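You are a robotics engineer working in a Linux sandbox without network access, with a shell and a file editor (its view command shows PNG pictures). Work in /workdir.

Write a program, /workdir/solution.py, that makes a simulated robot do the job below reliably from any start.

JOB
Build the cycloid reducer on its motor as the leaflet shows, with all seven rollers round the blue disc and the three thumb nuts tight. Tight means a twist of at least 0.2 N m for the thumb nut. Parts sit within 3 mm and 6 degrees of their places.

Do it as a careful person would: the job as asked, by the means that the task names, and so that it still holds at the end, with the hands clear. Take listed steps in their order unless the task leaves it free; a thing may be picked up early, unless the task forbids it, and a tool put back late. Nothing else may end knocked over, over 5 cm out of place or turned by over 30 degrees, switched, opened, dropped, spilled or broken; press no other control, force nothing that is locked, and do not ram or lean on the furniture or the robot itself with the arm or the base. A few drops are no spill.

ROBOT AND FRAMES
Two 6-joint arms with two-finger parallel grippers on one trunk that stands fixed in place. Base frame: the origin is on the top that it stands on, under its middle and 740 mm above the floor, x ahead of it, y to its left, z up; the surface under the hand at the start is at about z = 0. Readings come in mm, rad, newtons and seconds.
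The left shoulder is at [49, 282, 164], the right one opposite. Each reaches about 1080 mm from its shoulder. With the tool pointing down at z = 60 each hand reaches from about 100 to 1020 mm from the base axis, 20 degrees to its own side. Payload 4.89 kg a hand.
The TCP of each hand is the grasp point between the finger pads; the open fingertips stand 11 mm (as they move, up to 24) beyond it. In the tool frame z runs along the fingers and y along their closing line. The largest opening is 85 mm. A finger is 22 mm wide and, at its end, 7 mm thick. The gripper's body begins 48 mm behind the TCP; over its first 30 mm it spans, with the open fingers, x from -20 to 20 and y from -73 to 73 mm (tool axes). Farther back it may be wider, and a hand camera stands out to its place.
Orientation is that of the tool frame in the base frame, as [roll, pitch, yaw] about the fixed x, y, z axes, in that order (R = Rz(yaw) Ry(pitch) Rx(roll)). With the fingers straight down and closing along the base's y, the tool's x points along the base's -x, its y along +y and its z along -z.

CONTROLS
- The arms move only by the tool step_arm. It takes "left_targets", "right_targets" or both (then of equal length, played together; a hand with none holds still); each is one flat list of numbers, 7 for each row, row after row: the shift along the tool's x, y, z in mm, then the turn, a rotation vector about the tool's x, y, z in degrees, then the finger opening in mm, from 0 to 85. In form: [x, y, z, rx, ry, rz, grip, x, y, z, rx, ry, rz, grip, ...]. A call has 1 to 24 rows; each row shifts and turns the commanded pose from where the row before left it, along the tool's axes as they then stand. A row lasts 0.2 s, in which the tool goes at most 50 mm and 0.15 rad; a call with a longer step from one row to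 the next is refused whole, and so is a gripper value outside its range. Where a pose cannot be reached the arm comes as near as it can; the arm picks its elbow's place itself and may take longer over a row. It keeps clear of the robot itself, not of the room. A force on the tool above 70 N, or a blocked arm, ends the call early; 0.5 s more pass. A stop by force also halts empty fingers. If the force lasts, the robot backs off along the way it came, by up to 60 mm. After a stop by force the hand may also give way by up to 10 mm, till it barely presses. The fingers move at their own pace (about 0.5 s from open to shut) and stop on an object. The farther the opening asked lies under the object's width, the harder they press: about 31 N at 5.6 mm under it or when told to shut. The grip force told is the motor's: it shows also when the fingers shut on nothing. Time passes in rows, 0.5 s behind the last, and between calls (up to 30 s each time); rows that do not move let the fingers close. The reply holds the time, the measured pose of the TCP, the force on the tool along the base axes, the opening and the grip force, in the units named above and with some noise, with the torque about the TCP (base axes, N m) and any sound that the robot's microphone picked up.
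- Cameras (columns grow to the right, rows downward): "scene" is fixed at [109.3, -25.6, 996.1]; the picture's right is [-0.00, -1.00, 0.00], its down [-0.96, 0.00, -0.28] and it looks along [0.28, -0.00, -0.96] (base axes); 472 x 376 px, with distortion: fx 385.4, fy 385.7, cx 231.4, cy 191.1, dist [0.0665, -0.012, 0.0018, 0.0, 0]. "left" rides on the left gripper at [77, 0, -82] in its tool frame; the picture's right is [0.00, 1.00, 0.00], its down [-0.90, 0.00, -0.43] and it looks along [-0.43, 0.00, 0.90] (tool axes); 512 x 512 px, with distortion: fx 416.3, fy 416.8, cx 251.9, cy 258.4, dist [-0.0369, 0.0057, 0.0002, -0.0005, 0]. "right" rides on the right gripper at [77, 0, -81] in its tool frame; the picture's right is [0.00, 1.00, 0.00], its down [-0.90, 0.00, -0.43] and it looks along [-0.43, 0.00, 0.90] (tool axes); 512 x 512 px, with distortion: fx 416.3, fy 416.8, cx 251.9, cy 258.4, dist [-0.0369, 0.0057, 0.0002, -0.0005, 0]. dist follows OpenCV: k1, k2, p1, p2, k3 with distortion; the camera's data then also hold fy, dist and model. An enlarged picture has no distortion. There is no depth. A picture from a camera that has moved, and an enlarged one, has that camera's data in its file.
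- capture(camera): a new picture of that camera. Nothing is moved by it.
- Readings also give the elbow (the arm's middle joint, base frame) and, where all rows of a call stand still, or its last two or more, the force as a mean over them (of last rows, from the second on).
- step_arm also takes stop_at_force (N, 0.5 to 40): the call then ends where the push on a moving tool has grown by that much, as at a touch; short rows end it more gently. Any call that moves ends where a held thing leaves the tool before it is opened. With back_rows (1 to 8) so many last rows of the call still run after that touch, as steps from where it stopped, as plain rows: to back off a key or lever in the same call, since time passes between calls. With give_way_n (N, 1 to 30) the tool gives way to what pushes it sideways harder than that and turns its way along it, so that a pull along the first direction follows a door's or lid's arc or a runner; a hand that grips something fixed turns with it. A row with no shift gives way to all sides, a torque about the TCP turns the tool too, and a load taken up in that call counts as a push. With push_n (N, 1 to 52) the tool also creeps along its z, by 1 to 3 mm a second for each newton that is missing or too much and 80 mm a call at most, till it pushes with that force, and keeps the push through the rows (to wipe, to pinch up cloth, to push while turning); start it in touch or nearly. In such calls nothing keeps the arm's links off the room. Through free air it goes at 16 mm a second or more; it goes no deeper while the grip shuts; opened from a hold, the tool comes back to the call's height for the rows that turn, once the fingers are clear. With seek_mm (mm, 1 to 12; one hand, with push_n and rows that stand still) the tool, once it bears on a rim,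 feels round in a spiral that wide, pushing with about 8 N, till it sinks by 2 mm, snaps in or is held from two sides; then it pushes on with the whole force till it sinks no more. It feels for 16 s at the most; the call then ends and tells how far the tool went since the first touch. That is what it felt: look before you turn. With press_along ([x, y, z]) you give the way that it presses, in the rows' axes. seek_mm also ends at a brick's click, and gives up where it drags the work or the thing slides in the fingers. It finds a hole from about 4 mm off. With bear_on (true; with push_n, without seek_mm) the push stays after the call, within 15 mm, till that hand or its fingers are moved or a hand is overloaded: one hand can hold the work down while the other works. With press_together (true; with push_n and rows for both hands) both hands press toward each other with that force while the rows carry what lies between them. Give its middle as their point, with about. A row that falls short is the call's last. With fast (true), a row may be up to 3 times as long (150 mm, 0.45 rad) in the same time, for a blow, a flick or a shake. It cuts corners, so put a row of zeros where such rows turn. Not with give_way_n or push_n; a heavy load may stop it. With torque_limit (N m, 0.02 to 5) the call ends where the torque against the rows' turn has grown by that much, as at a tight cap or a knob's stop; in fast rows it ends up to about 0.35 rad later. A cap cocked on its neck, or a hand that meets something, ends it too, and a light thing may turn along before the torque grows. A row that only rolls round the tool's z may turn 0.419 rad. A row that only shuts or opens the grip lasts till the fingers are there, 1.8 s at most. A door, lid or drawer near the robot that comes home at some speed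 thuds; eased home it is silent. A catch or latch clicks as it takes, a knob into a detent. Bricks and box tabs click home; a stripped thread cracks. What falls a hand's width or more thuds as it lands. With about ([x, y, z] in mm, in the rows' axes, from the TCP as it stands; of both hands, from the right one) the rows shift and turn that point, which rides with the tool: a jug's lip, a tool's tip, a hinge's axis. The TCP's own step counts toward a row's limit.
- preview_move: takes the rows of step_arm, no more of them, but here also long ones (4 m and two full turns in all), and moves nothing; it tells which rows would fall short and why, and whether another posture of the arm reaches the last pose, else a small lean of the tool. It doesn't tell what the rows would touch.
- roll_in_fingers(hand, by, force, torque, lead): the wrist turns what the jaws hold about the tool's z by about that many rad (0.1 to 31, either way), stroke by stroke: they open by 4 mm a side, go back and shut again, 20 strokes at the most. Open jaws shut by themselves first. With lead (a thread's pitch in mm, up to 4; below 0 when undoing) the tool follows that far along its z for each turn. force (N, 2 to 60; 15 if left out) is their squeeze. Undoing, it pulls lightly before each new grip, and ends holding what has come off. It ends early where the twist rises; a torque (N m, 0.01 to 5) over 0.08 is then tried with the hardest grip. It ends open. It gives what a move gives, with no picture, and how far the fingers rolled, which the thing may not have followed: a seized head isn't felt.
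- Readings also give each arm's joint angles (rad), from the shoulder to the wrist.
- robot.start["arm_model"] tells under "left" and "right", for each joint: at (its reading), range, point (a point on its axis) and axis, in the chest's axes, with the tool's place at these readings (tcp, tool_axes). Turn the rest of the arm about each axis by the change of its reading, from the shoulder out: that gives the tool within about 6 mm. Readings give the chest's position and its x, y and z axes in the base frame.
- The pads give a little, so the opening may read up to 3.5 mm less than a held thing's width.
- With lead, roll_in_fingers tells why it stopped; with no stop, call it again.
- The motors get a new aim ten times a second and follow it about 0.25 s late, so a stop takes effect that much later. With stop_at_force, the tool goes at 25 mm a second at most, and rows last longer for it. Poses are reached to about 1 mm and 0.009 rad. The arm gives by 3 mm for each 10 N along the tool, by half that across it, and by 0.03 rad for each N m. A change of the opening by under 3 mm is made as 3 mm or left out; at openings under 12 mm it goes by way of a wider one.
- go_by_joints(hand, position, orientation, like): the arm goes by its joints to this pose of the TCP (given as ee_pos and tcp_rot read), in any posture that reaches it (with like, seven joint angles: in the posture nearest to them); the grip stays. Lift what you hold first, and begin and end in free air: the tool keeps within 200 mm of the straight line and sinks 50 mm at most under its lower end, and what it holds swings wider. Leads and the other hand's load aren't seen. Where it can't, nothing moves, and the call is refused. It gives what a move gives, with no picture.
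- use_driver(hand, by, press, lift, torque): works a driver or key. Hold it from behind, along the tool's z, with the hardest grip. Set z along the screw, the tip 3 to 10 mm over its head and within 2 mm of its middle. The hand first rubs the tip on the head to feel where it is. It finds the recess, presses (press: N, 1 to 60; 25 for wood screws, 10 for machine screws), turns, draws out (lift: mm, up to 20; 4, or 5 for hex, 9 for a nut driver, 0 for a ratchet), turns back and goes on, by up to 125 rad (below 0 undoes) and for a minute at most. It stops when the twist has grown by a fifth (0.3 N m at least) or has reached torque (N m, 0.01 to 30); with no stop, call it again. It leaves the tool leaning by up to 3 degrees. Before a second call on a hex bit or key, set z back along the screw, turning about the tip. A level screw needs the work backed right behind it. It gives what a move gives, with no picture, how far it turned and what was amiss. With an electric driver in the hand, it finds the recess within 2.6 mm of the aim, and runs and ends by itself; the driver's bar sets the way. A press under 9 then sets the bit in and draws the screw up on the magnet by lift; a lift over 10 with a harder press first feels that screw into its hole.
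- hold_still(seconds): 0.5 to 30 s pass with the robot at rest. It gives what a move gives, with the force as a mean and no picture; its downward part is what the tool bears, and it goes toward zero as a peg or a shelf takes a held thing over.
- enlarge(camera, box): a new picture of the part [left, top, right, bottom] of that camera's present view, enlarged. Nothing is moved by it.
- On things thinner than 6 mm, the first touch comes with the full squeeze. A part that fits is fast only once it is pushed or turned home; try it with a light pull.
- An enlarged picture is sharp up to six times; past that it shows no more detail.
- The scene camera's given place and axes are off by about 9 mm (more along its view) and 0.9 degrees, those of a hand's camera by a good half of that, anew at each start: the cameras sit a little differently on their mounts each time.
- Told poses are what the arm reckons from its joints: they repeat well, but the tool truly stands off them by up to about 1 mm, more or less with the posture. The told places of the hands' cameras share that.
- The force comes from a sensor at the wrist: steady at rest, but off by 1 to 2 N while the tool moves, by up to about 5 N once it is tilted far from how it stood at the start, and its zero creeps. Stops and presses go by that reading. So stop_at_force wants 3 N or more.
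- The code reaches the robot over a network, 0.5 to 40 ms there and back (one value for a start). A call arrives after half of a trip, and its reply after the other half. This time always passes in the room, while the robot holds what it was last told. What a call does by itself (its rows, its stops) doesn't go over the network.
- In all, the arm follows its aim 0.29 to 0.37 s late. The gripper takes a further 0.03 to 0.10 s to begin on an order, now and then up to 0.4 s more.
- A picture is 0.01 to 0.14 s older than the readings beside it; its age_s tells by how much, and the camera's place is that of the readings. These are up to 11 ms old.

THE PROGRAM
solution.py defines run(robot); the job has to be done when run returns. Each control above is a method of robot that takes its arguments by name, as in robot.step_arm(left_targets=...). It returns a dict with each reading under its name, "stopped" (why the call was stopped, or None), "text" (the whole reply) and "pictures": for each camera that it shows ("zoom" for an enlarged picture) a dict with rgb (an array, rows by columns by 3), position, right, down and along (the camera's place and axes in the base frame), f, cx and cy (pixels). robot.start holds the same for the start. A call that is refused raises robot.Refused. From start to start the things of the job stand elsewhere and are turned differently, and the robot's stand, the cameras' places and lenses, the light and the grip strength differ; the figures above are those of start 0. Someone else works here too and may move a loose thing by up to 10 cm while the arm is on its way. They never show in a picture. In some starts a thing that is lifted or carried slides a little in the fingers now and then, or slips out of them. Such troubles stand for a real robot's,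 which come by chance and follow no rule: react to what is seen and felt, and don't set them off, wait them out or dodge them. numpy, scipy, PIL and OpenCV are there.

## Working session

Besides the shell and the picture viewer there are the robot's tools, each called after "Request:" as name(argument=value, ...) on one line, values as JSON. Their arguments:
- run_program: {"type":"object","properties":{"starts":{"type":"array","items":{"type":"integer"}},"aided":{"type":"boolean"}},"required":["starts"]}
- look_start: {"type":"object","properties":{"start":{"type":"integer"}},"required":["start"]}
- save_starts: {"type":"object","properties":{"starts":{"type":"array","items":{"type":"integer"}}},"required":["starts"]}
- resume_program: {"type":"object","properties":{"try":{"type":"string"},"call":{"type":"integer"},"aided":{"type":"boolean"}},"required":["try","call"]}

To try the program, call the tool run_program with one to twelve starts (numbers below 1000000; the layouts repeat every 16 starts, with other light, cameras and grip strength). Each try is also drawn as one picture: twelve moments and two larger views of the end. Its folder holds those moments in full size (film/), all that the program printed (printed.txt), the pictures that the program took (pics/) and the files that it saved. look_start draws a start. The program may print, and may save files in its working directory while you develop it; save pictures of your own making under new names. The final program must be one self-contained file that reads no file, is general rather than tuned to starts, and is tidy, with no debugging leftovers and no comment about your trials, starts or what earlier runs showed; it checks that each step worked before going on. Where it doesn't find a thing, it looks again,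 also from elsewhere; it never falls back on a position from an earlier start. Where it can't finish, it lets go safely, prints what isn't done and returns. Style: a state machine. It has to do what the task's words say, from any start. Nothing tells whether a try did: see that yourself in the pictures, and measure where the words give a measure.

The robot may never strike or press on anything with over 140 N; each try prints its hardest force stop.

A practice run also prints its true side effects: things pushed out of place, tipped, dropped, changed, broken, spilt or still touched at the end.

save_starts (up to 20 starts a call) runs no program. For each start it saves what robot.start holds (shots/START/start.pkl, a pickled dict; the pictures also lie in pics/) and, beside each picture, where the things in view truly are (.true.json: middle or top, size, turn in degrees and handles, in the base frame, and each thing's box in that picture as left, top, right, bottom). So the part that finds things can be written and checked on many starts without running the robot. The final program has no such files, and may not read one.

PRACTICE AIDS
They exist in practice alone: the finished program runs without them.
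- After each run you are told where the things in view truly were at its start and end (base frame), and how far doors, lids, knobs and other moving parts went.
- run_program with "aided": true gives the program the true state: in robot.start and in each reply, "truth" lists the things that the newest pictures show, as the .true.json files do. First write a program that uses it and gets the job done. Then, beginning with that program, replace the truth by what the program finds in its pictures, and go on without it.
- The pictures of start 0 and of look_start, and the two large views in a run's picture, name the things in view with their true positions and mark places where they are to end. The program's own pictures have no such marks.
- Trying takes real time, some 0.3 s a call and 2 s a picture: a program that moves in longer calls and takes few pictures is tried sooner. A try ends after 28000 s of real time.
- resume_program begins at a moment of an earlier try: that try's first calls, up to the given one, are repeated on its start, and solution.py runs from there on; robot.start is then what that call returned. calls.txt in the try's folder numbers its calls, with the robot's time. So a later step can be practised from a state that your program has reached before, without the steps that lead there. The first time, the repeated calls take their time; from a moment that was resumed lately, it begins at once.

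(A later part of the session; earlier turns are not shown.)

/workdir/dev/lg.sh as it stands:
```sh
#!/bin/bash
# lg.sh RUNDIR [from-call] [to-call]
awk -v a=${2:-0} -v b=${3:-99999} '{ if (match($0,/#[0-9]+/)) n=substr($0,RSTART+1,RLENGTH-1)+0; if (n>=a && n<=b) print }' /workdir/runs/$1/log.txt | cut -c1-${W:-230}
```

```bash
cd /workdir; W=210 dev/lg.sh 032_start105 445 470; echo ...; W=210 dev/lg.sh 032_start105 578 586; echo; W=260 dev/lg.sh 032_start108 500 552
```

```text
   #446 preview: right : row 4, 6 (row 4:  would meet the robot's body; short by 8.0 mm and 0.052 rad; no clear posture reaches the last pose from here)
   #447 preview: right : row 6, 8 (row 6:  would meet the robot's body; short by 7.0 mm and 0.017 rad; no clear posture reaches the last pose from here)
   #448 preview: right : row 5, 6 (row 5:  would meet the robot's body; short by 143.0 mm and 0.0 rad; no clear posture reaches the last pose from here)
   #449 preview: right : row 6 (row 6:  would meet the robot's body; short by 15.0 mm and 0.0 rad; no clear posture reaches the last pose from here; it does with the tool turned by [-0.262,
   #450 preview: right : row 8 (row 8:  would meet the robot's body; short by 16.0 mm and 0.0 rad; no clear posture reaches the last pose from here; it does with the tool turned by [-0.262,
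   #451 preview: right : row 6 (row 6:  would meet the robot's body; short by 15.0 mm and 0.0 rad; no clear posture reaches the last pose from here; it does with the tool turned by [-0.262,
APPROACH 15 thumb nut right [26.0, 5.0, 60.0, 45.0, 7.0, 12.625]
   #454 t904/2898 r   w31.2 F[ 0.8 -2.2  0.2] at [ 126. -243.  138.]  
   #455 t906/2900 r   w31.2 F[ 1.  -2.2  0.4] at [ 105. -274.   55.]  
   pic 456 NUT: moved [0.87 0.09 0.  ] tilt [0. 0.] yaw -0.0 support 0.93
PICK 15 thumb nut 
   #457 t907/2903 r   w31.2 F[ 1.2 -2.5  0.5] at [ 102. -278.   50.]  
   #458 t909/2906 r  stop=8 w31.2 F[ 1.  -2.   1.1] at [  91. -298.   26.]  
   #459 t911/2909 r   w25.6 F[ 0.7 -2.2  1.1] at [  91. -298.   26.]  
   pic 460 NUT: moved [ 0.62 -0.42  0.  ] tilt [0.   0.01] yaw -0.0 support 0.99
   #461 t913/2915 r  stop=12 w25.6 F[ 0.5 -2.3 -0.4] at [  91. -298.   36.]  
PUT_DOWN 15 thumb nut 
   #462 preview: right : row 1, 2 (row 1:  would meet the robot's body; short by 36.0 mm and 0.0 rad; another posture of  reaches the last pose)
   #463 preview: right : row 1 (row 1:  would meet the robot's body; short by 109.0 mm and 0.0 rad; another posture of  reaches the last pose)
   #464 preview: right : row 1, 2, 3 (row 1:  would meet the robot's body; short by 272.0 mm and 0.0 rad; another posture of  reaches the last pose)
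   #465 preview: right : row 1 (row 1:  would meet the robot's body; short by 36.0 mm and 0.0 rad; another posture of  reaches the last pose)
   #466 preview: right : row 1 (row 1:  would meet the robot's body; short by 109.0 mm and 0.0 rad; another posture of  reaches the last pose)
   #467 preview: right : row 1, 2 (row 1:  would meet the robot's body; short by 272.0 mm and 0.0 rad; another posture of  reaches the last pose)
   #468 preview: right : row 1, 2, 3 (row 1:  would meet the robot's body; short by 36.0 mm and 0.0 rad; another posture of  reaches the last pose)
   #469 preview: right : row 1 (row 1:  would meet the robot's body; short by 109.0 mm and 0.0 rad; another posture of  reaches the last pose)
   #470 preview: right : row 1, 2, 3, 4 (row 1:  would meet the robot's body; short by 272.0 mm and 0.0 rad; another posture of  reaches the last pose)
...
   #578 preview: right : row 1, 2, 3, 4 (row 1:  would meet the robot's body; short by 272.0 mm and 0.0 rad; another posture of  reaches the last pose)
   #579 preview: right : row 1, 2 (row 1:  would meet the robot's body; short by 36.0 mm and 0.0 rad; another posture of  reaches the last pose)
   #580 preview: right : row 1 (row 1:  would meet the robot's body; short by 109.0 mm and 0.0 rad; another posture of  reaches the last pose)
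   #581 preview: right : row 1, 2, 3 (row 1:  would meet the robot's body; short by 272.0 mm and 0.0 rad; another posture of  reaches the last pose)
   #582 preview: right : row 1 (row 1:  would meet the robot's body; short by 36.0 mm and 0.0 rad; another posture of  reaches the last pose)
   #583 preview: right : row 1, 7, 8 (row 1:  would meet the robot's body; short by 109.0 mm and 0.0 rad; another posture of  reaches the last pose)
   #584 preview: right : row 1, 2, 3 (row 1:  would meet the robot's body; short by 272.0 mm and 0.0 rad; another posture of  reaches the last pose)
  TROUBLE there is no free spot within reach
RECOVER 15 thumb nut 
PUT_DOWN 15 thumb nut 
   #585 preview: right : row 1, 2 (row 1:  would meet the robot's body; short by 36.0 mm and 0.0 rad; another posture of  reaches the last pose)
   #586 preview: right : row 1 (row 1:  would meet the robot's body; short by 109.0 mm and 0.0 rad; another posture of  reaches the last pose)

   #500 t1030/3750 r   w30.7 F[-1.6 -0.9  0.3] at [  98. -273.   55.]  
   pic 501 NUT: moved [0.08 1.41 0.  ] tilt [0. 0.] yaw 0.0 support 0.94
PICK 15 thumb nut 
   #502 t1031/3752 r   w30.7 F[-1.6 -0.7 -0.1] at [  95. -276.   50.]  
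   #503 t1034/3753 r  stop=8 w30.7 F[-1.1 -0.7 -0.4] at [  84. -296.   27.]  
   #504 t1035/3755 r   w25.7 F[-1.4 -1.   0. ] at [  83. -296.   27.]  
   pic 505 NUT: moved [ 0.9  -0.82  0.  ] tilt [0.   0.01] yaw -0.0 support 0.99
   #506 t1037/3759 r  stop=12 w25.7 F[-1.3 -0.6 -0.4] at [  84. -296.   36.]  
PUT_DOWN 15 thumb nut 
   #508 t1040/3766 r   w25.7 F[-0.2 -0.3 -1. ] at [ 246. -223.   42.]  
   #509 t1042/3769 r  stop=4 w25.7 F[-0.4 -0.2 -0.8] at [ 246. -223.   27.]  stopped in row 8 (right hand): touch
   #510 t1044/3770 r   w30.7 F[-0.4  0.  -0.4] at [ 246. -223.   27.]  
   #511 t1046/3772 r   w30.7 F[-0.2 -0.1 -1.1] at [ 246. -223.   72.]  
REVIEW 15 thumb nut 
   #513 t1048/3775 r   w85.2 F[-0.2  0.1  0.1] at [348. -39. 162.]  
   pic 514 COVER: moved [ 0.13 -0.17  0.  ] tilt [ 0. -0.] yaw 0.1 support 0.88
   pic 515 STUD: moved [0.03 0.02 0.  ] tilt [0. 0.] yaw -0.0 support 1.00
CHOOSE 15 thumb nut 
APPROACH 15 thumb nut right [26.0, 5.0, 60.0, 0.0, 0.0, 0.0]
   #519 t1054/3785 r   w36.0 F[-0.1  0.1  0.3] at [ 235. -226.   69.]  
   pic 520 NUT: moved [-0.29  0.08  0.  ] tilt [-0. -0.] yaw 0.0 support 0.99
PICK 15 thumb nut 
   #521 t1055/3787 r   w36.0 F[0.3 0.1 0.3] at [ 235. -226.   61.]  
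   #522 t1057/3789 r  stop=8 w36.0 F[-0.1 -0.1  0.4] at [ 235. -226.   28.]  
   #523 t1059/3791 r   w25.7 F[-0.1  0.1  0.5] at [ 235. -226.   28.]  
   pic 524 NUT: moved [ 0.09 -0.04  0.  ] tilt [ 0.01 -0.03] yaw 0.0 support 0.99
   #525 t1060/3794 r  stop=12 w25.7 F[-0.3 -0.2 -0.3] at [ 235. -226.   37.]  
CARRY 15 thumb nut 
   #527 t1064/3801 r   w25.7 F[ 0.   0.3 -0.3] rel [-0.53 -0.18 20.79] tilt [-0.16  0.19] yaw -0.0  
ALIGN 15 thumb nut 
   pic 528 NUT: moved [-0.   -0.02  0.  ] tilt [ 0.22 -0.25] yaw 0.0 support 0.99
INSERT 15 thumb nut 
   #529 t1065/3804 r   w25.7 F[0.  0.1 0.1] rel [-0.47 -0.04 10.79] tilt [-0.08  0.11] yaw -0.0  
   #530 t1066/3812 r  stop=5 w25.1 F[-0.1  0.   0.6] rel [-0.27 -0.04  6.69] tilt [-0.08  0.11] yaw -0.0  stopped in row 4 (right hand): touch
TIGHTEN 15 thumb nut 
   #531 t1129/4164 r roll_in_fingers hand=right by=31 forc=15 torq=0.3 lead=1.0 w38.4 F[ 0.1  0.  -0.1] at [299.  -6. 117.]  fingers rolled: 18.326 | strokes: 7
   #532 t1134/4170 r  stop=8 w38.4 F[-0.1  0.4  0.1] at [299.  -6. 116.]  
   #533 t1196/4525 r roll_in_fingers hand=right by=31 forc=15 torq=0.3 lead=1.0 w38.4 F[-0.1  0.2  0.1] at [299.  -7. 112.]  fingers rolled: 18.326 | strokes: 7
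   #534 t1200/4531 r  stop=8 w38.4 F[-0.2  0.2 -0.2] at [299.  -6. 114.]  
   #535 t1274/4950 r roll_in_fingers hand=right by=31 forc=15 torq=0.3 lead=1.0 w38.4 F[ 0.4 -0.4  0.2] at [297.  -7. 112.]  fingers rolled: 9.896 | strokes: 9
   #536 t1276/4953 r  stop=8 w38.4 F[ 0.4 -0.2 -0.1] at [299.  -5. 112.]  
   #537 t1350/5370 r roll_in_fingers hand=right by=31 forc=15 torq=0.3 lead=1.0 w38.1 F[0.1 0.  0. ] at [298.  -6. 109.]  fingers rolled: 11.065 | strokes: 9
   #538 t1351/5373 r  stop=8 w38.1 F[ 0.2 -0.1 -0.4] at [300.  -6. 112.]  
   #539 t1427/5799 r roll_in_fingers hand=right by=31 forc=15 torq=0.3 lead=1.0 w38.1 F[ 0.3  0.1 -0.1] at [296.  -8. 110.]  fingers rolled: 7.819 | strokes: 9
   #540 t1429/5802 r  stop=8 w38.1 F[-0.2 -0.2  0.1] at [299.  -5. 113.]  
  TROUBLE the nut does not get tight
RECOVER 15 thumb nut 
   #541 t1430/5804 r   w38.1 F[-0.1 -0.3  0.1] at [299.  -5. 113.]  
   #542 t1432/5806 r   w38.1 F[ 0.3 -0.1 -0.7] at [300.  -5. 142.]  
CHOOSE 15 thumb nut 
SEARCH 15 thumb nut 
   #544 t1434/5809 r   w84.9 F[-0.6 -0.4 -0.6] at [298. -10. 240.]  
   found [('lying thumb nut', 374, -96, 11, 0.63)]
   found [('lying thumb nut', 299, -36, 58, 0.59)]
   found [('lying thumb nut', 322, -80, 78, 0.7)]
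   #551 t1468/5905 r   w84.9 F[-0.4  0.  -0.1] at [304.  -7. 241.]  
```

```bash
cd /workdir; wc -l src/*.py; cat src/g_job.py
```

```text
   79 src/a_pose.py
  303 src/b_shapes.py
  214 src/c_vision.py
  144 src/d_hand.py
  136 src/e_scene.py
   62 src/f_room.py
  579 src/g_job.py
 1517 total


# ---------------------------------------------------------------- the leaflet's steps

@dataclass(eq=False)
class Step:
    kind: Kind
    offset: np.ndarray      # the seat in the housing's frame
    entry: float            # how far over the seat the part first meets something
    period: float           # the seat's symmetry
    drop: float = 0         # how far over the seat the fingers leave the part
    done: bool = False


def leaflet_steps(crank):
    """The steps for a motor shaft that stands at that angle."""
    eccentric = turn(z=crank) @ shift(ECCENTRIC, 0, PLATE)
    return ([Step(CAM, eccentric, 18, 360),
             Step(CAM_BEARING, eccentric, 12, 15),
             Step(DISC, eccentric @ turn(z=-crank * 7 / 6), 12, 60)]
            + [Step(ROLLER, shift(*polar(ROLLER_CIRCLE, 360 * k / 7, 48)), 20, 15) for k in (3, 4, 2, 5, 1, 6, 0)]
            + [Step(FLANGE, upright(0, 0, 60, -crank / 6), 8, 60),
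               Step(COVER, shift(z=POST_TOP), 22, 120),
               Step(OUTPUT_BEARING, shift(z=84), 16, 15, drop=6)]
            + [Step(NUT, shift(*polar(POST_CIRCLE, angle, 84)), 8.5, 15, drop=6.5) for angle in POST_ANGLES])


# ---------------------------------------------------------------- the job

PARK_HEIGHT, OVER_LEAFLET, OVER_HOUSING, OVER_PARTS = 430.0, 285.0, 112.0, 50.0
TWIST, LEAST_TWIST = 0.3, 0.235     # N m, asked of a nut and accepted
CLEAR, SURE = 0.62, 0.72            # the support that counts for a thing that is expected, and for a find
PATIENCE, PHANTOMS = 18, 64         # in one step: troubles and regrips; false finds


def raised(tool, height):
    return shift(z=height) @ tool


def lean_of(place):
    return np.degrees(np.arccos(min(1, abs(place[2, 2]))))


def is_near(place, other, distance, angle):
    error = inverse(place) @ other
    return np.linalg.norm(error[:3, 3]) < distance and np.linalg.norm(rotvec(error)) < angle


def turned_like(place, other, period):
    """The place, turned about its axis by the periods that bring it nearest to the other one."""
    yaw = yaw_of(inverse(other) @ place)
    return place @ turn(z=(wrap(yaw, period) if period else 0) - yaw)


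class Job:
    """A state machine: each state is a method that returns the next one."""

    def __init__(self, robot):
        self.robot, self.scene = robot, Camera(robot, "scene")
        self.hands = [Hand(robot, "left"), Hand(robot, "right")]
        self.hand, self.steps = self.hands[1], leaflet_steps(0)
        self.resume, self.troubles = self.survey, 0
        self.leaflet, self.loose, self.bare = None, [], []
        self.phantoms, self.failed_grasps, self.last_seen = [], [], None
        self.part = self.grip = None    # what the hand is after, and how it takes it
        self.held = self.goal = None    # the part's place in the tool's frame, and where it is to go

    def run(self):
        state = self.survey
        while state:
            try:
                state = state()
            except (Trouble, self.robot.Refused) as trouble:
                print(f"{state.__name__}: {trouble}")
                self.troubles += 1
                state = self.recover if self.troubles < PATIENCE + 4 else None
        left = [step.kind.name for step in self.steps if not step.done]
        print("Not done: " + ", ".join(left) if left else "The reducer is built.")

    # ------------------------------------------------------------ what is known

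    @property
    def step(self):
        return next((step for step in self.steps if not step.done), None)

    @property
    def grasp(self):
        return self.part.place @ self.grip.tool

    def seat(self, step):
        return self.hand.housing @ step.offset

    def things(self):
        """The loose and the fitted ones, but for the one in work."""
        return ([part for part in self.loose if part is not self.part]
                + [Part(step.kind, self.seat(step)) for step in self.steps if step.done])

    def room(self):
        return Room(MAST_SOLIDS + [solid(*size, hand.base) for hand in self.hands for size in ((70, 240), (80, 15))]
                    + placed(self.hand.housing, HOUSING_SOLIDS)
                    + [row for part in self.things() for row in part.solids()], self.leaflet)

    def holds(self):
        return self.held is not None and abs(self.hand.width - self.grip.width) < 3

    def is_vacant(self, part):
        """Whether the part may be where it seems to be, for all that is known."""
        if self.leaflet is not None:
            x, y, _ = apply(inverse(self.leaflet), part.spot)
            if x > -3 and abs(y) < LEAFLET_HALF + 3:
                return False
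        spot, room = part.spot, self.room()
        if spot[2] > 40:
            is_free = apart(spot, self.hand.housing[:3, 3]) < 70 and not is_taken(spot, self.things())
        else:
            is_free = spot[0] > -60 and apart(spot, (200, 0)) < 540 and room.gap(spot[None] + (0, 0, 5)) > 2
        is_borne = spot[2] < 3 or room.gap(spot[None] * (1, 1, 0.7), 50) < part.kind.radius
        false_finds = sum(other.kind is part.kind and np.linalg.norm(spot - other.spot) < 6 for other in self.phantoms)
        return is_free and is_borne and false_finds < 2

    # ------------------------------------------------------------ moving

    def follow(self, way, step=40.0):
        if not way or not self.hand.go(*way, step=step):
            raise Trouble(way and self.hand.reading["stopped"] or "the arm does not get there")

    def parking_way(self):
        side = self.hand.side
        return [upright(x, side * y, PARK_HEIGHT, side * yaw) @ DOWN
                for x, y, yaw in ((400, 250, 0), (430, 560, 0), (280, 800, 60), (60, 820, 80))]

    def park(self):
        hand, way = self.hand, self.parking_way()
        if not hand.parked:
            if hand.aim[2, 3] < OVER_LEAFLET + 30:
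                self.follow(self.way_to(way[0]))
            self.follow(way)
            hand.parked = True

    def use(self, hand):
        """Brings this hand to the table, with the other one parked."""
        if hand is not self.hand:
            self.park()
            self.hand = hand
        if hand.parked:
            hand.parked = False
            self.follow(self.parking_way()[::-1])

    def way_to(self, goal, then=()):
        """A clear way to the goal from which the arm can go on as told. A held part stays as low as it can."""
        hand, room, points = self.hand, self.room(), gripper(self.hand.opening)
        lowest, span = OVER_HOUSING, 0
        if self.held is not None:
            lowest, span = OVER_PARTS, max(self.part.kind.shape.extent, 40) + 100
            points = np.vstack([points, apply(self.held, ring(self.part.kind.radius, 0)[:, :3])])
        middle = upright(330, hand.side * 60, hand.aim[2, 3], hand.side * -50) @ DOWN
        for stops, floor in (([goal], lowest), ([middle, goal], OVER_HOUSING), ([goal], OVER_LEAFLET)):
            path = hand.path(stops, 20, 8)
            hang = max(-(points @ tool[2, :3]).min() for tool in path)
            floors = [max(floor, OVER_HOUSING * (apart(tool[:3, 3], hand.housing[:3, 3]) < span)) for tool in path]
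            way = [raised(tool, max(0, floors[k] + hang - tool[2, 3])) for k, tool in enumerate(path)
                   if k % 8 == 0 or k == len(path) - 1 or len(set(floors[max(k - 1, 0):k + 2])) > 1] + [goal]
            across = [tool for tool in hand.path(way, 25, 15) if apart(tool[:3, 3], hand.aim[:3, 3]) > 1]
            if room.gap_along([*across, goal], points) > 1 and hand.can_go(*way, *then):
                return way
        return None

    # ------------------------------------------------------------ looking

    def sight(self, shape, guesses, radius, spread=STANDING):
        """Looks closely at a thing from where the hand is."""
        picture = self.hand.look(apply(guesses[0], (0, 0, shape.level)), shape.extent + radius + 4)
        return locate(picture, shape, guesses, radius, spread)

    def views(self, point, distance, leans=(CAMERA_LEAN,)):
        """Takes the open hand to one view of the point after another, the unhindered ones first."""
        hand, room = self.hand, self.room()
        hand.opening, yaw = 85.0, bearing(hand.aim[:, 1]) - 90
        tools = [hand.view_pose(point, distance, yaw + aside, lean)
                 for asides in ((0, 90, -90, 180), (45, -45, 135, -135)) for lean in leans for aside in asides]
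        for tool in sorted(tools, key=lambda tool: room.gap(np.linspace(point, (tool @ hand.mount)[:3, 3])[3:]) < 6):
            way = self.way_to(tool, [raised(tool, max(0, OVER_LEAFLET + 30 - tool[2, 3]))])
            if way and hand.go(*way):
                yield

    def examine(self, guess, least):
        """The step's part in whatever posture, near the guessed one or over it, once two views agree; else None."""
        sights = {kind: [] for kind in postures(self.step.kind)}
        top, best = apply(guess.place, (0, 0, guess.kind.shape.level + 8)), (least, None, None)
        for _ in islice(self.views(top, 190, (CAMERA_LEAN, 10)), 4):
            picture = self.hand.look(top, max(kind.shape.extent for kind in sights) + 26)
            for kind, others in sights.items():
                guesses = [place for z in range(0, 21, 5) for place in kind.shape.turns(raised(guess.place, z), 1.5)]
                place, support = locate(picture, kind.shape, guesses, 18, ANYHOW)
                if support > 0.5:
                    for other in others:
                        agreed, support = triangulate(kind.shape, [other, (picture, place)])
                        if support > best[0] and agreed[2, 3] > -2.5:
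                            best = support, kind, agreed
                    others.append((picture, place))
            _, kind, place = best
            if kind:
                on_table = place[2, 3] < 2 and lean_of(place) < 10
                return Part(kind, upright(*place[:2, 3], 0, yaw_of(place)) if on_table else place)
        return None

    def overview(self):
        """Pictures of the working hand's side of the table, from high above."""
        hand, pictures = self.hand, []
        hand.opening = 85.0
        hand.rise(OVER_LEAFLET + 30)
        for x, y, yaw, lean in ((400, 330, 0, 0), (130, 130, -100, 10), (400, 40, 0, 0)):
            hand.go(hand.view_pose((x, hand.side * y, 0), 480, hand.side * yaw, lean))
            pictures += hand.look_around()
        return pictures

    def scene_tiles(self):
        return [self.scene.look((x, y, 0), 110) for x in (60, 260, 460) for y in range(-480, 481, 240)]

    def outlooks(self, spot):
        """Pictures from one place after another: round the spot if there is one, then of the whole table."""
        if spot is not None:
            self.use(self.hand)
            for lean, count in ((10, 2), (38, 4)):
                for _ in islice(self.views((*spot[:2], 0), 340, [lean]), count):
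                    yield self.hand.look_around()
        self.park()
        yield self.scene_tiles()
        for hand in self.hands:
            self.use(hand)
            yield self.overview()

    def take_stock(self, pictures, missing=None):
        """Finds the parts that are yet to be fitted, but for one of the missing kind."""
        counts = Counter([HOLDER] + [step.kind for step in self.steps if not step.done]) - Counter([missing])
        self.loose = []
        self.loose = find_parts(pictures, {kind: counts[kind] for kind in LARGEST_FIRST}, self.is_vacant)

    def sight_housing(self, rough):
        """Calibrates the working hand's camera on the housing; gives the angle of the motor's shaft."""
        if rough is None:
            raise Trouble("the housing is not to be seen")
        hand, top, sights = self.hand, np.array([*rough[:2, 3], PLATE]), []
        for yaw, distance, aside in ((0, 290, 80), (0, 290, -80), (-100, 190, 0), (100, 190, 0), (0, 190, 0)):
            hand.go(hand.view_pose(top, distance, yaw) @ shift(y=aside))
            picture = hand.look(top, 85)
            guesses = [upright(*top[:2], z, yaw_of(rough)) for z in range(-28, 29, 4)]
            place, support = locate(picture, HOUSING, guesses, 40, (10, 10, 15, 1, 1, 3))
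            if support > 0.8:
                sights.append((picture, place))
        if len(sights) < 4 or calibrate(hand, sights) > 1.5:
            raise Trouble("the views of the housing do not agree")
        hand.housing = with_posts(hand.housing, sights[-1][0])
        place, support = self.sight(SHAFT, SHAFT.turns(hand.housing), 1.5, (0.3, 0.3, 0.3, 0.01, 0.01, 15))
        return yaw_of(inverse(hand.housing) @ place) if support > 0.7 else 0.0

    def track_housing(self):
        """Measures the housing's place anew, and leaves the open hand over it."""
        hand, cover = self.hand, next(step for step in self.steps if step.kind is COVER)
        shape, offset = (COVER.shape, cover.offset) if cover.done else (OUTLINE, np.eye(4))
        for distance, radius, yaws in ((190, 6, [0]), (340, 130, range(-60, 60)), (190, 6, [0])):
            guess, top = hand.housing @ offset, apply(hand.housing, (0, 0, PLATE + 10))
            for _ in islice(self.views(top, distance), 2):
                place, support = locate(hand.look(top, 80 + radius), shape, [guess @ turn(z=z) for z in yaws], radius)
                if support > 0.45:
                    for each in self.hands:
                        each.housing = place @ inverse(guess) @ each.housing
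                    if radius < 10:
                        return
                    break
        raise Trouble("the housing is not to be seen")

    def sight_stud(self):
        """Sets the next nut's seat by its stud, since the cover has play."""
        step = self.step
        if step and step.kind is NUT:
            place, support = self.sight(STUD, [self.seat(step)], 3)
            if support > CLEAR:
                step.offset = inverse(self.hand.housing) @ place

    # ------------------------------------------------------------ planning

    def awkwardness(self, hand, tool):
        """How near the wrist comes to the robot's own mast and shoulders or to the end of its reach."""
        wrist = hand.base + hand.wrist(tool)
        crowding = sum(max(0, least - apart(wrist, place))
                       for place, least in ((hand.base, 260), (hand.base * (1, -1), 210), ((0, 0), 125)))
        return 10 * crowding + 2 * max(0, apart(wrist, hand.base) - 650) + (hand is not self.hand) * 100

    def grips(self):
        """Hands and grips that hold the part with room to spare, the best first."""
        room, rated = self.room(), []
        for grip in self.part.kind.grips:
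            tool = self.part.place @ grip.tool
            gap = room.gap_along([tool @ shift(z=-back) for back in (0, 20, 40)], gripper(grip.opening))
            failures = sum(is_near(tool, other, 5, 20) for other in self.failed_grasps)
            cost = grip.cost - 0.7 * min(gap, 10) + 15 * failures
            rated += [(cost + (abs(hand.roll(tool)) + self.awkwardness(hand, tool)) / 30, hand, grip)
                      for hand in self.hands if gap > 0.5 and failures < 2 and hand.suits(tool)]
        return [entry[1:] for entry in sorted(rated, key=lambda entry: entry[0])]

    def hover(self):
        return self.grasp @ shift(z=self.grip.hold - max(self.part.kind.height + 22, 45))

    def is_ready(self):
        """Whether the part stands on the table and is taken from straight above, as fitting it needs."""
        return not self.part.kind.stands_as and self.part.spot[2] < 1 and lean_of(self.grasp) < 1

    def way_out(self):
        """The shift that draws the gripped part from under the housing's plate, if it is there."""
        room, part = self.room(), self.part
        if self.is_ready() or part.spot[2] > 40:
            return shift()
        points = np.vstack([apply(self.hand.aim, gripper(self.grip.width)),
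                            ring(part.kind.shape.extent, 10, part.spot)[:, :3]])

        def clearance(way):
            return sum(room.gap(points + stage, 2) for stage in (way / 2, *(way + (0, 0, z) for z in (0, 14, 28, 42))))

        return shift(*max((polar(length, angle, 1.5) for length in (0, 8, 16, 28) for angle in range(0, 360, 30)),
                          key=clearance))

    def seat_poses(self, held):
        """The tool's poses that put the held part on its seat, the best first."""
        hand, step, room, points, rated = self.hand, self.step, self.room(), gripper(self.grip.width + 6), []
        for yaw in np.arange(0, 360, step.period):
            tool = self.seat(step) @ turn(z=yaw) @ inverse(held)
            gap = room.gap_along([raised(tool, step.drop)], points)
            if gap > 1.5 and hand.suits(tool):
                rated.append((abs(hand.roll(tool)) / 30 - min(gap, 6), tool))
        return [tool for _, tool in sorted(rated, key=lambda entry: entry[0])]

    def resting_poses(self):
        """The tool's poses that put the held part on a free spot where it can be gripped well, the best first."""
        hand, room, points = self.hand, self.room(), gripper(self.grip.opening)
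        outline = ring(max(self.part.kind.shape.extent, 15), 1)[:, :3]
        regrips = [self.held @ grip.tool for grip in self.part.kind.grips if not grip.cost]
        rated = [(apart(tool[:3, 3], hand.aim[:3, 3]) + abs(hand.roll(tool)) - 5 * gap
                  + self.awkwardness(hand, tool) + self.awkwardness(hand, tool @ self.held @ DOWN), tool)
                 for spot in self.bare for gap in [min(room.gap(spot + outline, 50), 50)] if gap > 15
                 for tool in (upright(*spot, yaw) @ inverse(self.held) for yaw in range(0, 360, 45))
                 if hand.suits(tool)]
        for _, tool in sorted(rated, key=lambda entry: entry[0])[:200]:
            tool = raised(tool, max(0, 1.5 - apply(tool, points)[:, 2].min()))
            if room.gap_along([tool], points) > 8 and any(
                    hand.suits(tool @ regrip) and room.gap_along([tool @ regrip], points) > 8 for regrip in regrips):
                yield tool

    # ------------------------------------------------------------ states

    def survey(self):
        """Finds the housing, the leaflet and the parts, and calibrates the cameras."""
        pictures = []
        for hand in self.hands:
            hand.rise(PARK_HEIGHT)
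        for hand in self.hands:
            self.use(hand)
            pictures += self.overview()
            self.steps = leaflet_steps(self.sight_housing(find_housing(pictures[::5])))
        self.leaflet, self.bare = find_leaflet(pictures[::5]), bare_spots(pictures[::5])
        self.park()
        close = self.scene.look(apply(self.hand.housing, (0, 0, PLATE)), 110)
        seen = find_housing([close])
        if seen is not None:
            self.scene.mount = self.hand.housing @ inverse(with_posts(seen, close)) @ self.scene.mount
            pictures += self.scene_tiles()
        self.take_stock(pictures)
        self.resume = self.choose
        return self.choose

    def resurvey(self):
        """Finds the other parts anew, since one that is taken to be in the way may have moved."""
        self.resume = self.choose
        self.take_stock(list(chain(*self.outlooks(None))), self.step.kind)
        return self.choose

    def choose(self):
        """Picks the part, the hand and the grip for the next step."""
        step = self.step
        if not step:
            return self.finish
        parts = [part for part in self.loose if step.kind in (part.kind, part.kind.stands_as)]
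        if not parts or self.last_seen is not None:
            return self.search
        for part in sorted(parts, key=lambda part: self.awkwardness(self.hand, part.place @ DOWN)):
            self.part = part
            for hand, grip in self.grips()[:60]:
                self.use(hand)
                self.grip, hand.opening = grip, grip.opening
                if self.way_to(self.hover(), [self.grasp]) and (not self.is_ready() or any(
                        hand.can_go(raised(goal, 60), goal) for goal in self.seat_poses(inverse(self.grip.tool))[:4])):
                    return self.approach
        self.phantoms.append(self.part)
        self.last_seen, self.part = self.part.spot, None
        self.resume, self.troubles = self.resurvey, self.troubles + 3
        raise Trouble(f"no hand reaches the {step.kind.name}")

    def search(self):
        """Looks for the step's part, standing or fallen, on the table or on something."""
        spot, self.last_seen = self.last_seen, None
        for pictures in self.outlooks(spot):
            for floor, least in ((0, 0), (BASE, SURE), (PLATE, SURE), (POST_TOP, SURE)):
                guesses = [part for kind in postures(self.step.kind)
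                           for part in find_parts(pictures, {kind: 2}, self.is_vacant, floor) if part.support > least]
                for guess in sorted(guesses, key=lambda part: -part.support):
                    self.use(min(self.hands, key=lambda hand: self.awkwardness(hand, guess.place @ DOWN)))
                    part = self.examine(guess, SURE)
                    if part and self.is_vacant(part):
                        self.loose.append(part)
                        return self.choose
                    self.phantoms.append(guess)
                    if len(self.phantoms) > PHANTOMS:
                        return self.finish
        self.troubles += 4
        raise Trouble(f"the {self.step.kind.name} is not to be seen")

    def approach(self):
        """Goes over the part and measures its place."""
        part, shape, expected = self.part, self.part.kind.shape, self.part.place
        self.follow(self.way_to(self.hover()))
        place, support = self.sight(shape, shape.turns(expected), 10)
        if support < CLEAR:
            self.failed_grasps.append(self.grasp)
            raise Trouble(f"the {part.kind.name} is not where it was")
        part.place = turned_like(place, expected, shape.period)
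        return self.pick if is_near(part.place, expected, 4, 12) else self.choose

    def pick(self):
        """Grips the part, measures how it sits between the fingers and tries whether it lifts."""
        hand, part, kind, grasp = self.hand, self.part, self.part.kind, self.grasp
        self.failed_grasps += [grasp, grasp @ turn(z=180)]
        self.follow([self.hover() @ shift(z=8)])
        if not hand.go(grasp, step=5, stop_at_force=8):
            raise Trouble("something is in the fingers' way")
        hand.grip(self.grip.width - 8)
        place, support = self.sight(kind.shape, [part.place], 4, (2, 2, 0.01, 0.1, 0.1, 3))
        held = inverse(hand.measured) @ place
        if abs(hand.width - self.grip.width) > 3 or support < (CLEAR if self.is_ready() else 0):
            raise Trouble(f"the fingers do not hold the {kind.name} well")
        free = self.way_out() @ hand.aim
        if not hand.go(free, raised(free, 8), step=4, stop_at_force=12):
            raise Trouble(f"the {kind.name} does not lift")
        del self.failed_grasps[-2:]
        self.held = (held if support > CLEAR else inverse(self.grip.tool)) @ self.grip.foot
        return self.carry if self.is_ready() else self.put_down

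    def carry(self):
        """Brings the part over its seat."""
        step = self.step
        for goal in self.seat_poses(self.held):
            way = self.way_to(raised(goal, step.entry + 12), [raised(goal, step.drop)])
            if way:
                self.goal = goal
                self.follow(way, 25)
                return self.align
        raise Trouble("the hand does not reach the seat")

    def align(self):
        """Checks that the part still sits between the fingers as it did."""
        kind, guess = self.step.kind, self.hand.measured @ self.held
        place, support = self.sight(kind.shape, [guess], 4, (2, 2, 0.01, 0.5, 0.5, 3))
        top = shift(z=kind.shape.level)
        if support < 0.45 or not is_near(place @ top, guess @ top, 0.8, 3):
            raise Trouble(f"the {kind.name} has slid in the fingers")
        return self.insert

    def insert(self):
        """Lowers the part by feel until it bears on its seat."""
        hand, step, goal = self.hand, self.step, self.goal

        def is_down():
            return hand.measured[2, 3] - goal[2, 3] < step.drop + 1.5

        self.follow([raised(goal, step.entry + 2)])
        for force in (5, 8, 12):
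            hand.go(raised(goal, step.drop - 5), step=3, stop_at_force=force)
            if is_down() or not self.holds():
                break
        else:
            hand.seek(3)
        if not is_down() or not self.holds() or hand.measured[2, 3] - goal[2, 3] < step.drop - 3.5:
            raise Trouble(f"the {step.kind.name} does not go onto its seat")
        return self.tighten if step.kind is NUT else self.release

    def tighten(self):
        """Runs the nut down its stud until the twist has risen."""
        hand, height = self.hand, self.step.drop
        self.part.place, self.held = self.seat(self.step), None
        for _ in range(5):
            hand.note(self.robot.roll_in_fingers(hand=hand.name, by=31, force=15, torque=TWIST, lead=1.0))
            hand.opening, stop = hand.width, hand.reading["stopped"] or ""
            reached = re.search(r"at about ([\d.]+) N m", stop)
            if "rose to the torque" in stop or reached and float(reached[1]) > LEAST_TWIST:
                return self.release
            height = max(0, height - hand.reading["fingers rolled"] / (2 * np.pi))
            if hand.width < self.grip.width or not hand.go(raised(self.goal, height), stop_at_force=8):
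                break
        self.troubles += 4
        raise Trouble("the nut does not get tight")

    def release(self):
        hand = self.hand
        hand.grip(max(hand.opening, self.grip.width + 6))
        self.loose.remove(self.part)
        self.part = self.held = None
        self.resume = self.check
        self.follow([raised(hand.aim, 35)], 10)
        return self.check

    def check(self):
        """Looks whether the part sits on its seat; if not, it counts as loose again."""
        step, kind = self.step, self.step.kind
        if kind is COVER:
            next(self.views(apply(self.hand.housing, (0, 0, PLATE + 10)), 190), None)
        else:
            self.track_housing()
        seat, self.resume = self.seat(step), self.choose
        place, support = self.sight(kind.shape, [seat], 3)
        if support < CLEAR or not is_near(place, seat, 1.2, 4):
            part = self.examine(Part(kind, seat), CLEAR)
            if not part:
                self.last_seen = seat[:3, 3]
                raise Trouble(f"the {kind.name} is not on its seat")
            place = turned_like(part.place, seat, kind.shape.period)
            if part.kind is not kind or not is_near(place, seat, 3, 5) or abs(place[2, 3] - seat[2, 3]) > 2:
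                self.loose.append(part)
                raise Trouble(f"the {kind.name} does not sit well")
        if kind is COVER:
            step.offset = inverse(self.hand.housing) @ upright(*place[:2, 3], seat[2, 3], yaw_of(place))
        step.done, self.troubles, self.phantoms = True, 0, []
        self.sight_stud()
        return self.choose

    def put_down(self):
        """Sets the held part on a free spot, or else back where it was, to be gripped anew."""
        hand, part = self.hand, self.part
        for goal in chain(islice(self.resting_poses(), 40), [self.grasp]):
            way = self.way_to(raised(goal, 15), [goal])
            if way:
                self.follow(way, 25)
                hand.go(raised(goal, -4), step=3, stop_at_force=4)
                place = hand.measured @ self.held
                hand.grip(self.grip.opening)
                part.place = upright(*place[:2, 3], 0, yaw_of(place))
                if part.kind.stands_as:
                    self.loose.remove(part)
                    self.last_seen = part.spot
                self.bare = [spot for spot in self.bare if apart(spot, part.spot) > 20]
                self.part, self.held, self.troubles = None, None, self.troubles + 1
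                self.follow([raised(hand.aim, 45)], 10)
                return self.review if self.troubles < PATIENCE else self.finish
        raise Trouble("there is no free spot within reach")

    def review(self):
        """Makes sure of the housing's place before a new try."""
        self.track_housing()
        self.sight_stud()
        return self.choose

    def recover(self):
        """Frees the hand after a trouble."""
        hand, part = self.hand, self.part
        if self.holds():
            return self.put_down
        if part:
            self.last_seen = part.spot if self.held is None else hand.measured[:3, 3]
            self.loose.remove(part)
            self.part = self.held = None
            hand.grip(max(hand.opening, self.grip.opening))
            hand.go(hand.aim @ shift(z=-30), step=10)
            hand.rise(140, step=10)
        return self.resume if self.troubles < PATIENCE else self.finish

    def finish(self):
        self.hand.rise(OVER_LEAFLET + 30)


def run(robot):
    Job(robot).run()
```

```bash
cd /workdir; ls runs | tail -15; cat dev/ed.py; cat dev/lg.sh; cat build.sh
```

```text
029_start2010
030_start2010
031_start2011
032_start100
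032_start101
032_start102
032_start103
032_start104
032_start105
032_start106
032_start107
032_start108
032_start109
032_start110
032_start111
def sub(path, old, new):
    s=open(path).read()
    assert s.count(old)==1, (path, s.count(old), old)
    open(path,'w').write(s.replace(old,new))
def between(path, a, b, new):
    s=open(path).read()
    assert s.count(a)==1, (path,s.count(a),a)
    i=s.index(a); j=s.index(b,i)
    open(path,'w').write(s[:i]+new+s[j:])
A,B,C,D,E,F,G=['/workdir/src/'+n+'.py' for n in 'a_pose b_shapes c_vision d_hand e_scene f_room g_job'.split()]
#!/bin/bash
# lg.sh RUNDIR [from-call] [to-call]
awk -v a=${2:-0} -v b=${3:-99999} '{ if (match($0,/#[0-9]+/)) n=substr($0,RSTART+1,RLENGTH-1)+0; if (n>=a && n<=b) print }' /workdir/runs/$1/log.txt | cut -c1-${W:-230}
#!/bin/bash
cd /workdir; if [ "$1" = final ]; then cat src/*.py > solution.py; else cat src/*.py dev/debug.py "$@" > solution.py; fi; python3 -m py_compile solution.py && rm -rf __pycache__
```

```bash
cd /workdir; cat src/d_hand.py; cat src/f_room.py; grep -n -i "roll_in\|tighten" runs/032_start108/log.txt | cut -c1-420 | tail -22
```

```text
# ---------------------------------------------------------------- cameras and hands

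class Camera:
    """A camera; its pose is the measured one of what carries it, times its mount."""

    measured, width = np.eye(4), None

    def __init__(self, robot, name):
        self.robot, self.name, self.lens = robot, name, robot.start["pictures"][name]
        self.size = np.array(self.lens["rgb"].shape[1::-1])
        axes = Rotation.from_matrix(np.column_stack([self.lens[axis] for axis in ("right", "down", "along")]))
        self.mount = inverse(self.measured) @ pose(self.lens["position"], axes.as_matrix())

    def enlarge(self, middle, share):
        """A picture of that share of the view's width and height round a pixel."""
        half = self.size * np.clip(share, 1 / 6, 1) / 2
        middle = np.clip(middle, half, self.size - half)
        box = [int(round(edge)) for edge in (*(middle - half), *(middle + half))]
        return Picture(self.robot.enlarge(camera=self.name, box=box)["pictures"]["zoom"], self)

    def look(self, point, radius):
        """A picture of what lies within the radius of the point."""
        local, focal = apply(inverse(self.measured @ self.mount), point), self.lens["f"]
        return self.enlarge(focal * local[:2] / local[2] + (self.lens["cx"], self.lens["cy"]),
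                            2.1 * focal * radius * np.linalg.norm(local) / local[2] ** 2 / self.size.min())

    def look_around(self):
        """The whole view, then its four quarters."""
        return [self.enlarge(self.size / 2, 1)] + [self.enlarge(self.size * (u, v), 0.56)
                                                   for v in (0, 1) for u in (0, 1)]


class Hand(Camera):
    """One arm with its gripper and camera."""

    WRIST_OFFSET, WRIST_LINK, WRIST_LENGTH, ROLL_RANGE = 133.5, 100.0, 242.0, 172.0

    def __init__(self, robot, name):
        self.reading = robot.start
        super().__init__(robot, name)
        self.side = 1 if name == "left" else -1
        self.base = np.array(robot.start["arm_model"][name]["point"][0][:2])
        self.aim, self.opening, self.parked = self.measured, 85.0, False
        self.housing = None     # the housing's place as this arm reckons it

    @property
    def measured(self):
        rotation = Rotation.from_euler("xyz", self.reading[self.name + "_tcp_rot"]).as_matrix()
        return pose(self.reading[self.name + "_ee_pos"], rotation)

    @property
    def width(self):
        return self.reading[self.name + "_grip_width"]

    def wrist(self, tool):
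        """The way from the arm's base to its wrist, seen from above, when the tool is at this pose."""
        return apply(tool, (0, 0, -self.WRIST_LENGTH))[:2] - self.base

    def heading(self, tool):
        """The direction of the arm's plane."""
        way = self.wrist(tool)
        return bearing(way) + self.side * np.degrees(np.arcsin(min(1, self.WRIST_OFFSET / np.hypot(*way))))

    def roll(self, tool):
        """The last joint's share of the tool's yaw."""
        return wrap(bearing(tool[:, 1]) - 90 - self.heading(tool))

    def suits(self, tool):
        """Whether the last joint has travel to spare at this pose, and the forearm's end stays high."""
        link = np.cross(polar(1, self.heading(tool) + 90), tool[:3, 2])
        height = apply(tool, (0, 0, -self.WRIST_LENGTH))[2] + self.WRIST_LINK * link[2] / np.linalg.norm(link)
        return abs(self.roll(tool)) < self.ROLL_RANGE - 10 and height > 145

    def path(self, poses, step, swing):
        """Close poses from the commanded one through the given ones, turning as the wrist's range allows."""
        path = [self.aim]
        for goal in poses:
            start = path[-1]
            spin = self.roll(goal) - self.roll(start) + wrap(self.heading(goal) - self.heading(start))
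            tilt = rotvec(inverse(start) @ turn(z=-spin) @ goal)
            way = goal[:3, 3] - start[:3, 3]
            count = int(np.ceil(max(1, np.linalg.norm(way) / step, (abs(spin) + np.linalg.norm(tilt)) / swing)))
            path += [pose(start[:3, 3] + way * part, (turn(z=spin * part) @ start @ turn(*tilt * part))[:3, :3])
                     for part in np.arange(1, count + 1) / count]
        return path

    def targets(self, path):
        changes = [inverse(here) @ there for here, there in zip(path, path[1:])]
        return {self.name + "_targets": [float(value) for change in changes
                                         for value in (*change[:3, 3], *rotvec(change), self.opening)]}

    def can_go(self, *poses):
        if any(abs(self.roll(goal)) > self.ROLL_RANGE for goal in poses):
            return False
        try:
            return "fall short" not in self.robot.preview_move(**self.targets(self.path(poses, 1000, 90)))["text"]
        except self.robot.Refused:
            return False

    def is_at(self, tool):
        error = inverse(tool) @ self.measured
        return np.linalg.norm(error[:3, 3]) < 2.5 and np.linalg.norm(rotvec(error)) < 2

    def note(self, reply, aim=None):
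        """Takes in a reply; the commanded pose is kept only where the tool has followed it."""
        self.reading = reply
        if aim is not None and self.is_at(aim):
            error = inverse(aim) @ self.measured
            self.aim = aim @ nudge(0.15 * np.concatenate([error[:3, 3], rotvec(error)]))
        else:
            self.aim = self.measured

    def play(self, poses, **options):
        """One call through close poses, with a rest at the last; tells whether it ran to its end."""
        reply = self.robot.step_arm(**self.targets(self.path([*poses, poses[-1]], 49, 8.5)), **options)
        whole = not reply["stopped"] and "out of reach" not in reply["text"]
        self.note(reply, poses[-1] if whole else None)
        return whole

    def go(self, *poses, step=40.0, **options):
        """Moves through the poses; tells whether the tool got to the last one."""
        path = self.path(poses, step, 8)[1:]
        if not all(self.play(path[first:first + 21], **options) for first in range(0, len(path), 21)):
            return False
        return self.is_at(path[-1]) or self.play(path[-1:], **options) and self.is_at(path[-1])

    def rise(self, height, step=40.0):
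        if self.aim[2, 3] < height:
            self.go(shift(z=height - self.aim[2, 3]) @ self.aim, step=step)

    def grip(self, opening):
        self.opening = float(np.clip(opening, 0, 85))
        self.play([self.aim] * 2)

    def seek(self, width):
        """Presses down and feels round for the hole."""
        self.note(self.robot.step_arm(**self.targets([self.aim] * 3), push_n=10, seek_mm=width))

    def view_pose(self, point, distance, yaw, lean=CAMERA_LEAN):
        """The tool's pose from which the camera sees the point, leaning that much from straight down."""
        tool = upright(*point, yaw) @ turn(y=CAMERA_LEAN - lean) @ DOWN
        return tool @ shift(*-apply(self.mount, (0, 0, distance)))


# ---------------------------------------------------------------- room for the gripper

def block(x, y, z, spacing):
    """Points through a box, given by its spans."""
    axes = [np.linspace(low, high, int((high - low) / spacing) + 2) for low, high in (x, y, z)]
    return np.stack(np.meshgrid(*axes), -1).reshape(-1, 3)


def gripper(opening):
    """Points that fill the fingers, the body, the camera and the wrist, in the tool's frame."""
    tip, half = fingertip(opening), opening / 2
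    side = np.vstack([block((-11, 11), (half, half + 7.5), (tip - 20, tip), 4),
                      block((-11, 11), (half, half + 13), (tip - 38, tip - 20), 7),
                      block((-20, 20), (half, half + 32), (-48, tip - 38), 10),
                      block((-20, 20), (5, 73), (-100, -48), 14)])
    wrist = np.vstack([ring(radius, z, count=radius // 2)[:, :3]
                       for radius, heights in ((44, range(-190, -77, 14)), (72, range(-302, -189, 14)))
                       for z in heights])
    return np.vstack([side, side * (1, -1, 1), block((40, 105), (-28, 28), (-130, -68), 16), wrist])


def gaps_aside(points, solids):
    """How far each point lies from each solid, seen from above."""
    x, y, yaw, half_x, half_y, radius = np.array(solids).T[:6]
    local = (points[:, :1] - x + 1j * (points[:, 1:2] - y)) * np.exp(-1j * np.radians(yaw))
    return np.hypot(np.maximum(np.abs(local.real) - half_x, 0), np.maximum(np.abs(local.imag) - half_y, 0)) - radius


def is_taken(spot, parts):
    """Whether one of the parts rests on that spot."""
    return any(abs(part.spot[2] - spot[2]) < 4 and gaps_aside(spot[None], part.solids()).min() < 3 for part in parts)


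HOUSING_SOLIDS = ([solid(1, BASE, half=(59, 59)), solid(40, UNDERSIDE), solid(45, PLATE, bottom=UNDERSIDE)]
                  + [solid(3, SHAFT.level)]
                  + [solid(14, PLATE, polar(50, angle), (8, 0), angle, UNDERSIDE) for angle in POST_ANGLES]
                  + [solid(8, STUD_TOP, polar(POST_CIRCLE, angle), bottom=PLATE) for angle in POST_ANGLES])
MAST_SOLIDS = [solid(55, 40), solid(8, 108, half=(62, 19)), solid(20, 1000)]


class Room:
    """What stands on the table, as far as it is known."""

    def __init__(self, solids, leaflet):
        self.solids, self.leaflet = np.array(solids), leaflet

    def gap(self, points, most=15.0):
        """How near the points come to anything. What they only pass over or under counts as far."""
        heights = points[:, 2:]
        near = self.solids[self.solids[:, -1] + 0.7 > heights.min()]
        passed = (heights > near[:, -1] + 0.7) | (heights < near[:, -2] - 2)
        gaps = [most if heights.min() > 0.7 else 0, np.where(passed, most, gaps_aside(points, near)).min()]
        if self.leaflet is not None:
            x, y, z = apply(inverse(self.leaflet), points).T
            gaps.append(np.max([np.abs(y) - LEAFLET_HALF, (z / LEAFLET_SLOPE - x) * 0.87, z - LEAFLET_HEIGHT,
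                                x - LEAFLET_DEPTH], axis=0).min() - 6)
        return min(gaps)

    def gap_along(self, tools, points):
        return min(self.gap(apply(tool, points)) for tool in tools)
434:TIGHTEN 13 thumb nut 
435:   #450 t603/1582 r roll_in_fingers hand=right by=31 forc=15 torq=0.3 lead=1.0 w38.8 F[ 0.  -0.1  0.2] at [353. -94. 114.]  fingers rolled: 18.326 | strokes: 7
437:   #452 t670/1930 r roll_in_fingers hand=right by=31 forc=15 torq=0.3 lead=1.0 w38.8 F[0.  0.  0.2] at [352. -96. 112.]  fingers rolled: 18.326 | strokes: 7
439:   #454 t714/2170 r roll_in_fingers hand=right by=31 forc=15 torq=0.3 lead=1.0 w39.7 F[ 0.2 -0.3  0.1] at [352. -95. 112.]  fingers rolled: 3.962 | strokes: 6 | stopped: the twist at the wrist rose to the torque asked for
466:TIGHTEN 14 thumb nut 
467:   #478 t804/2564 r roll_in_fingers hand=right by=31 forc=15 torq=0.3 lead=1.0 w38.8 F[0.  0.1 0.1] at [403.  -5. 115.]  fingers rolled: 18.326 | strokes: 7
469:   #480 t872/2949 r roll_in_fingers hand=right by=31 forc=15 torq=0.3 lead=1.0 w38.4 F[0.3 0.1 0. ] at [403.  -5. 114.]  fingers rolled: 18.326 | strokes: 7
471:   #482 t958/3409 r roll_in_fingers hand=right by=31 forc=15 torq=0.3 lead=1.0 w38.4 F[0.2 0.  0.1] at [403.  -5. 112.]  fingers rolled: 11.205 | strokes: 10
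473:   #484 t1017/3731 r roll_in_fingers hand=right by=31 forc=15 torq=0.3 lead=1.0 w38.4 F[0.  0.  0.2] at [403.  -5. 110.]  fingers rolled: 6.545 | strokes: 8 | stopped: the twist at the wrist rose to the torque asked for
524:TIGHTEN 15 thumb nut 
525:   #531 t1129/4164 r roll_in_fingers hand=right by=31 forc=15 torq=0.3 lead=1.0 w38.4 F[ 0.1  0.  -0.1] at [299.  -6. 117.]  fingers rolled: 18.326 | strokes: 7
527:   #533 t1196/4525 r roll_in_fingers hand=right by=31 forc=15 torq=0.3 lead=1.0 w38.4 F[-0.1  0.2  0.1] at [299.  -7. 112.]  fingers rolled: 18.326 | strokes: 7
529:   #535 t1274/4950 r roll_in_fingers hand=right by=31 forc=15 torq=0.3 lead=1.0 w38.4 F[ 0.4 -0.4  0.2] at [297.  -7. 112.]  fingers rolled: 9.896 | strokes: 9
531:   #537 t1350/5370 r roll_in_fingers hand=right by=31 forc=15 torq=0.3 lead=1.0 w38.1 F[0.1 0.  0. ] at [298.  -6. 109.]  fingers rolled: 11.065 | strokes: 9
533:   #539 t1427/5799 r roll_in_fingers hand=right by=31 forc=15 torq=0.3 lead=1.0 w38.1 F[ 0.3  0.1 -0.1] at [296.  -8. 110.]  fingers rolled: 7.819 | strokes: 9
```

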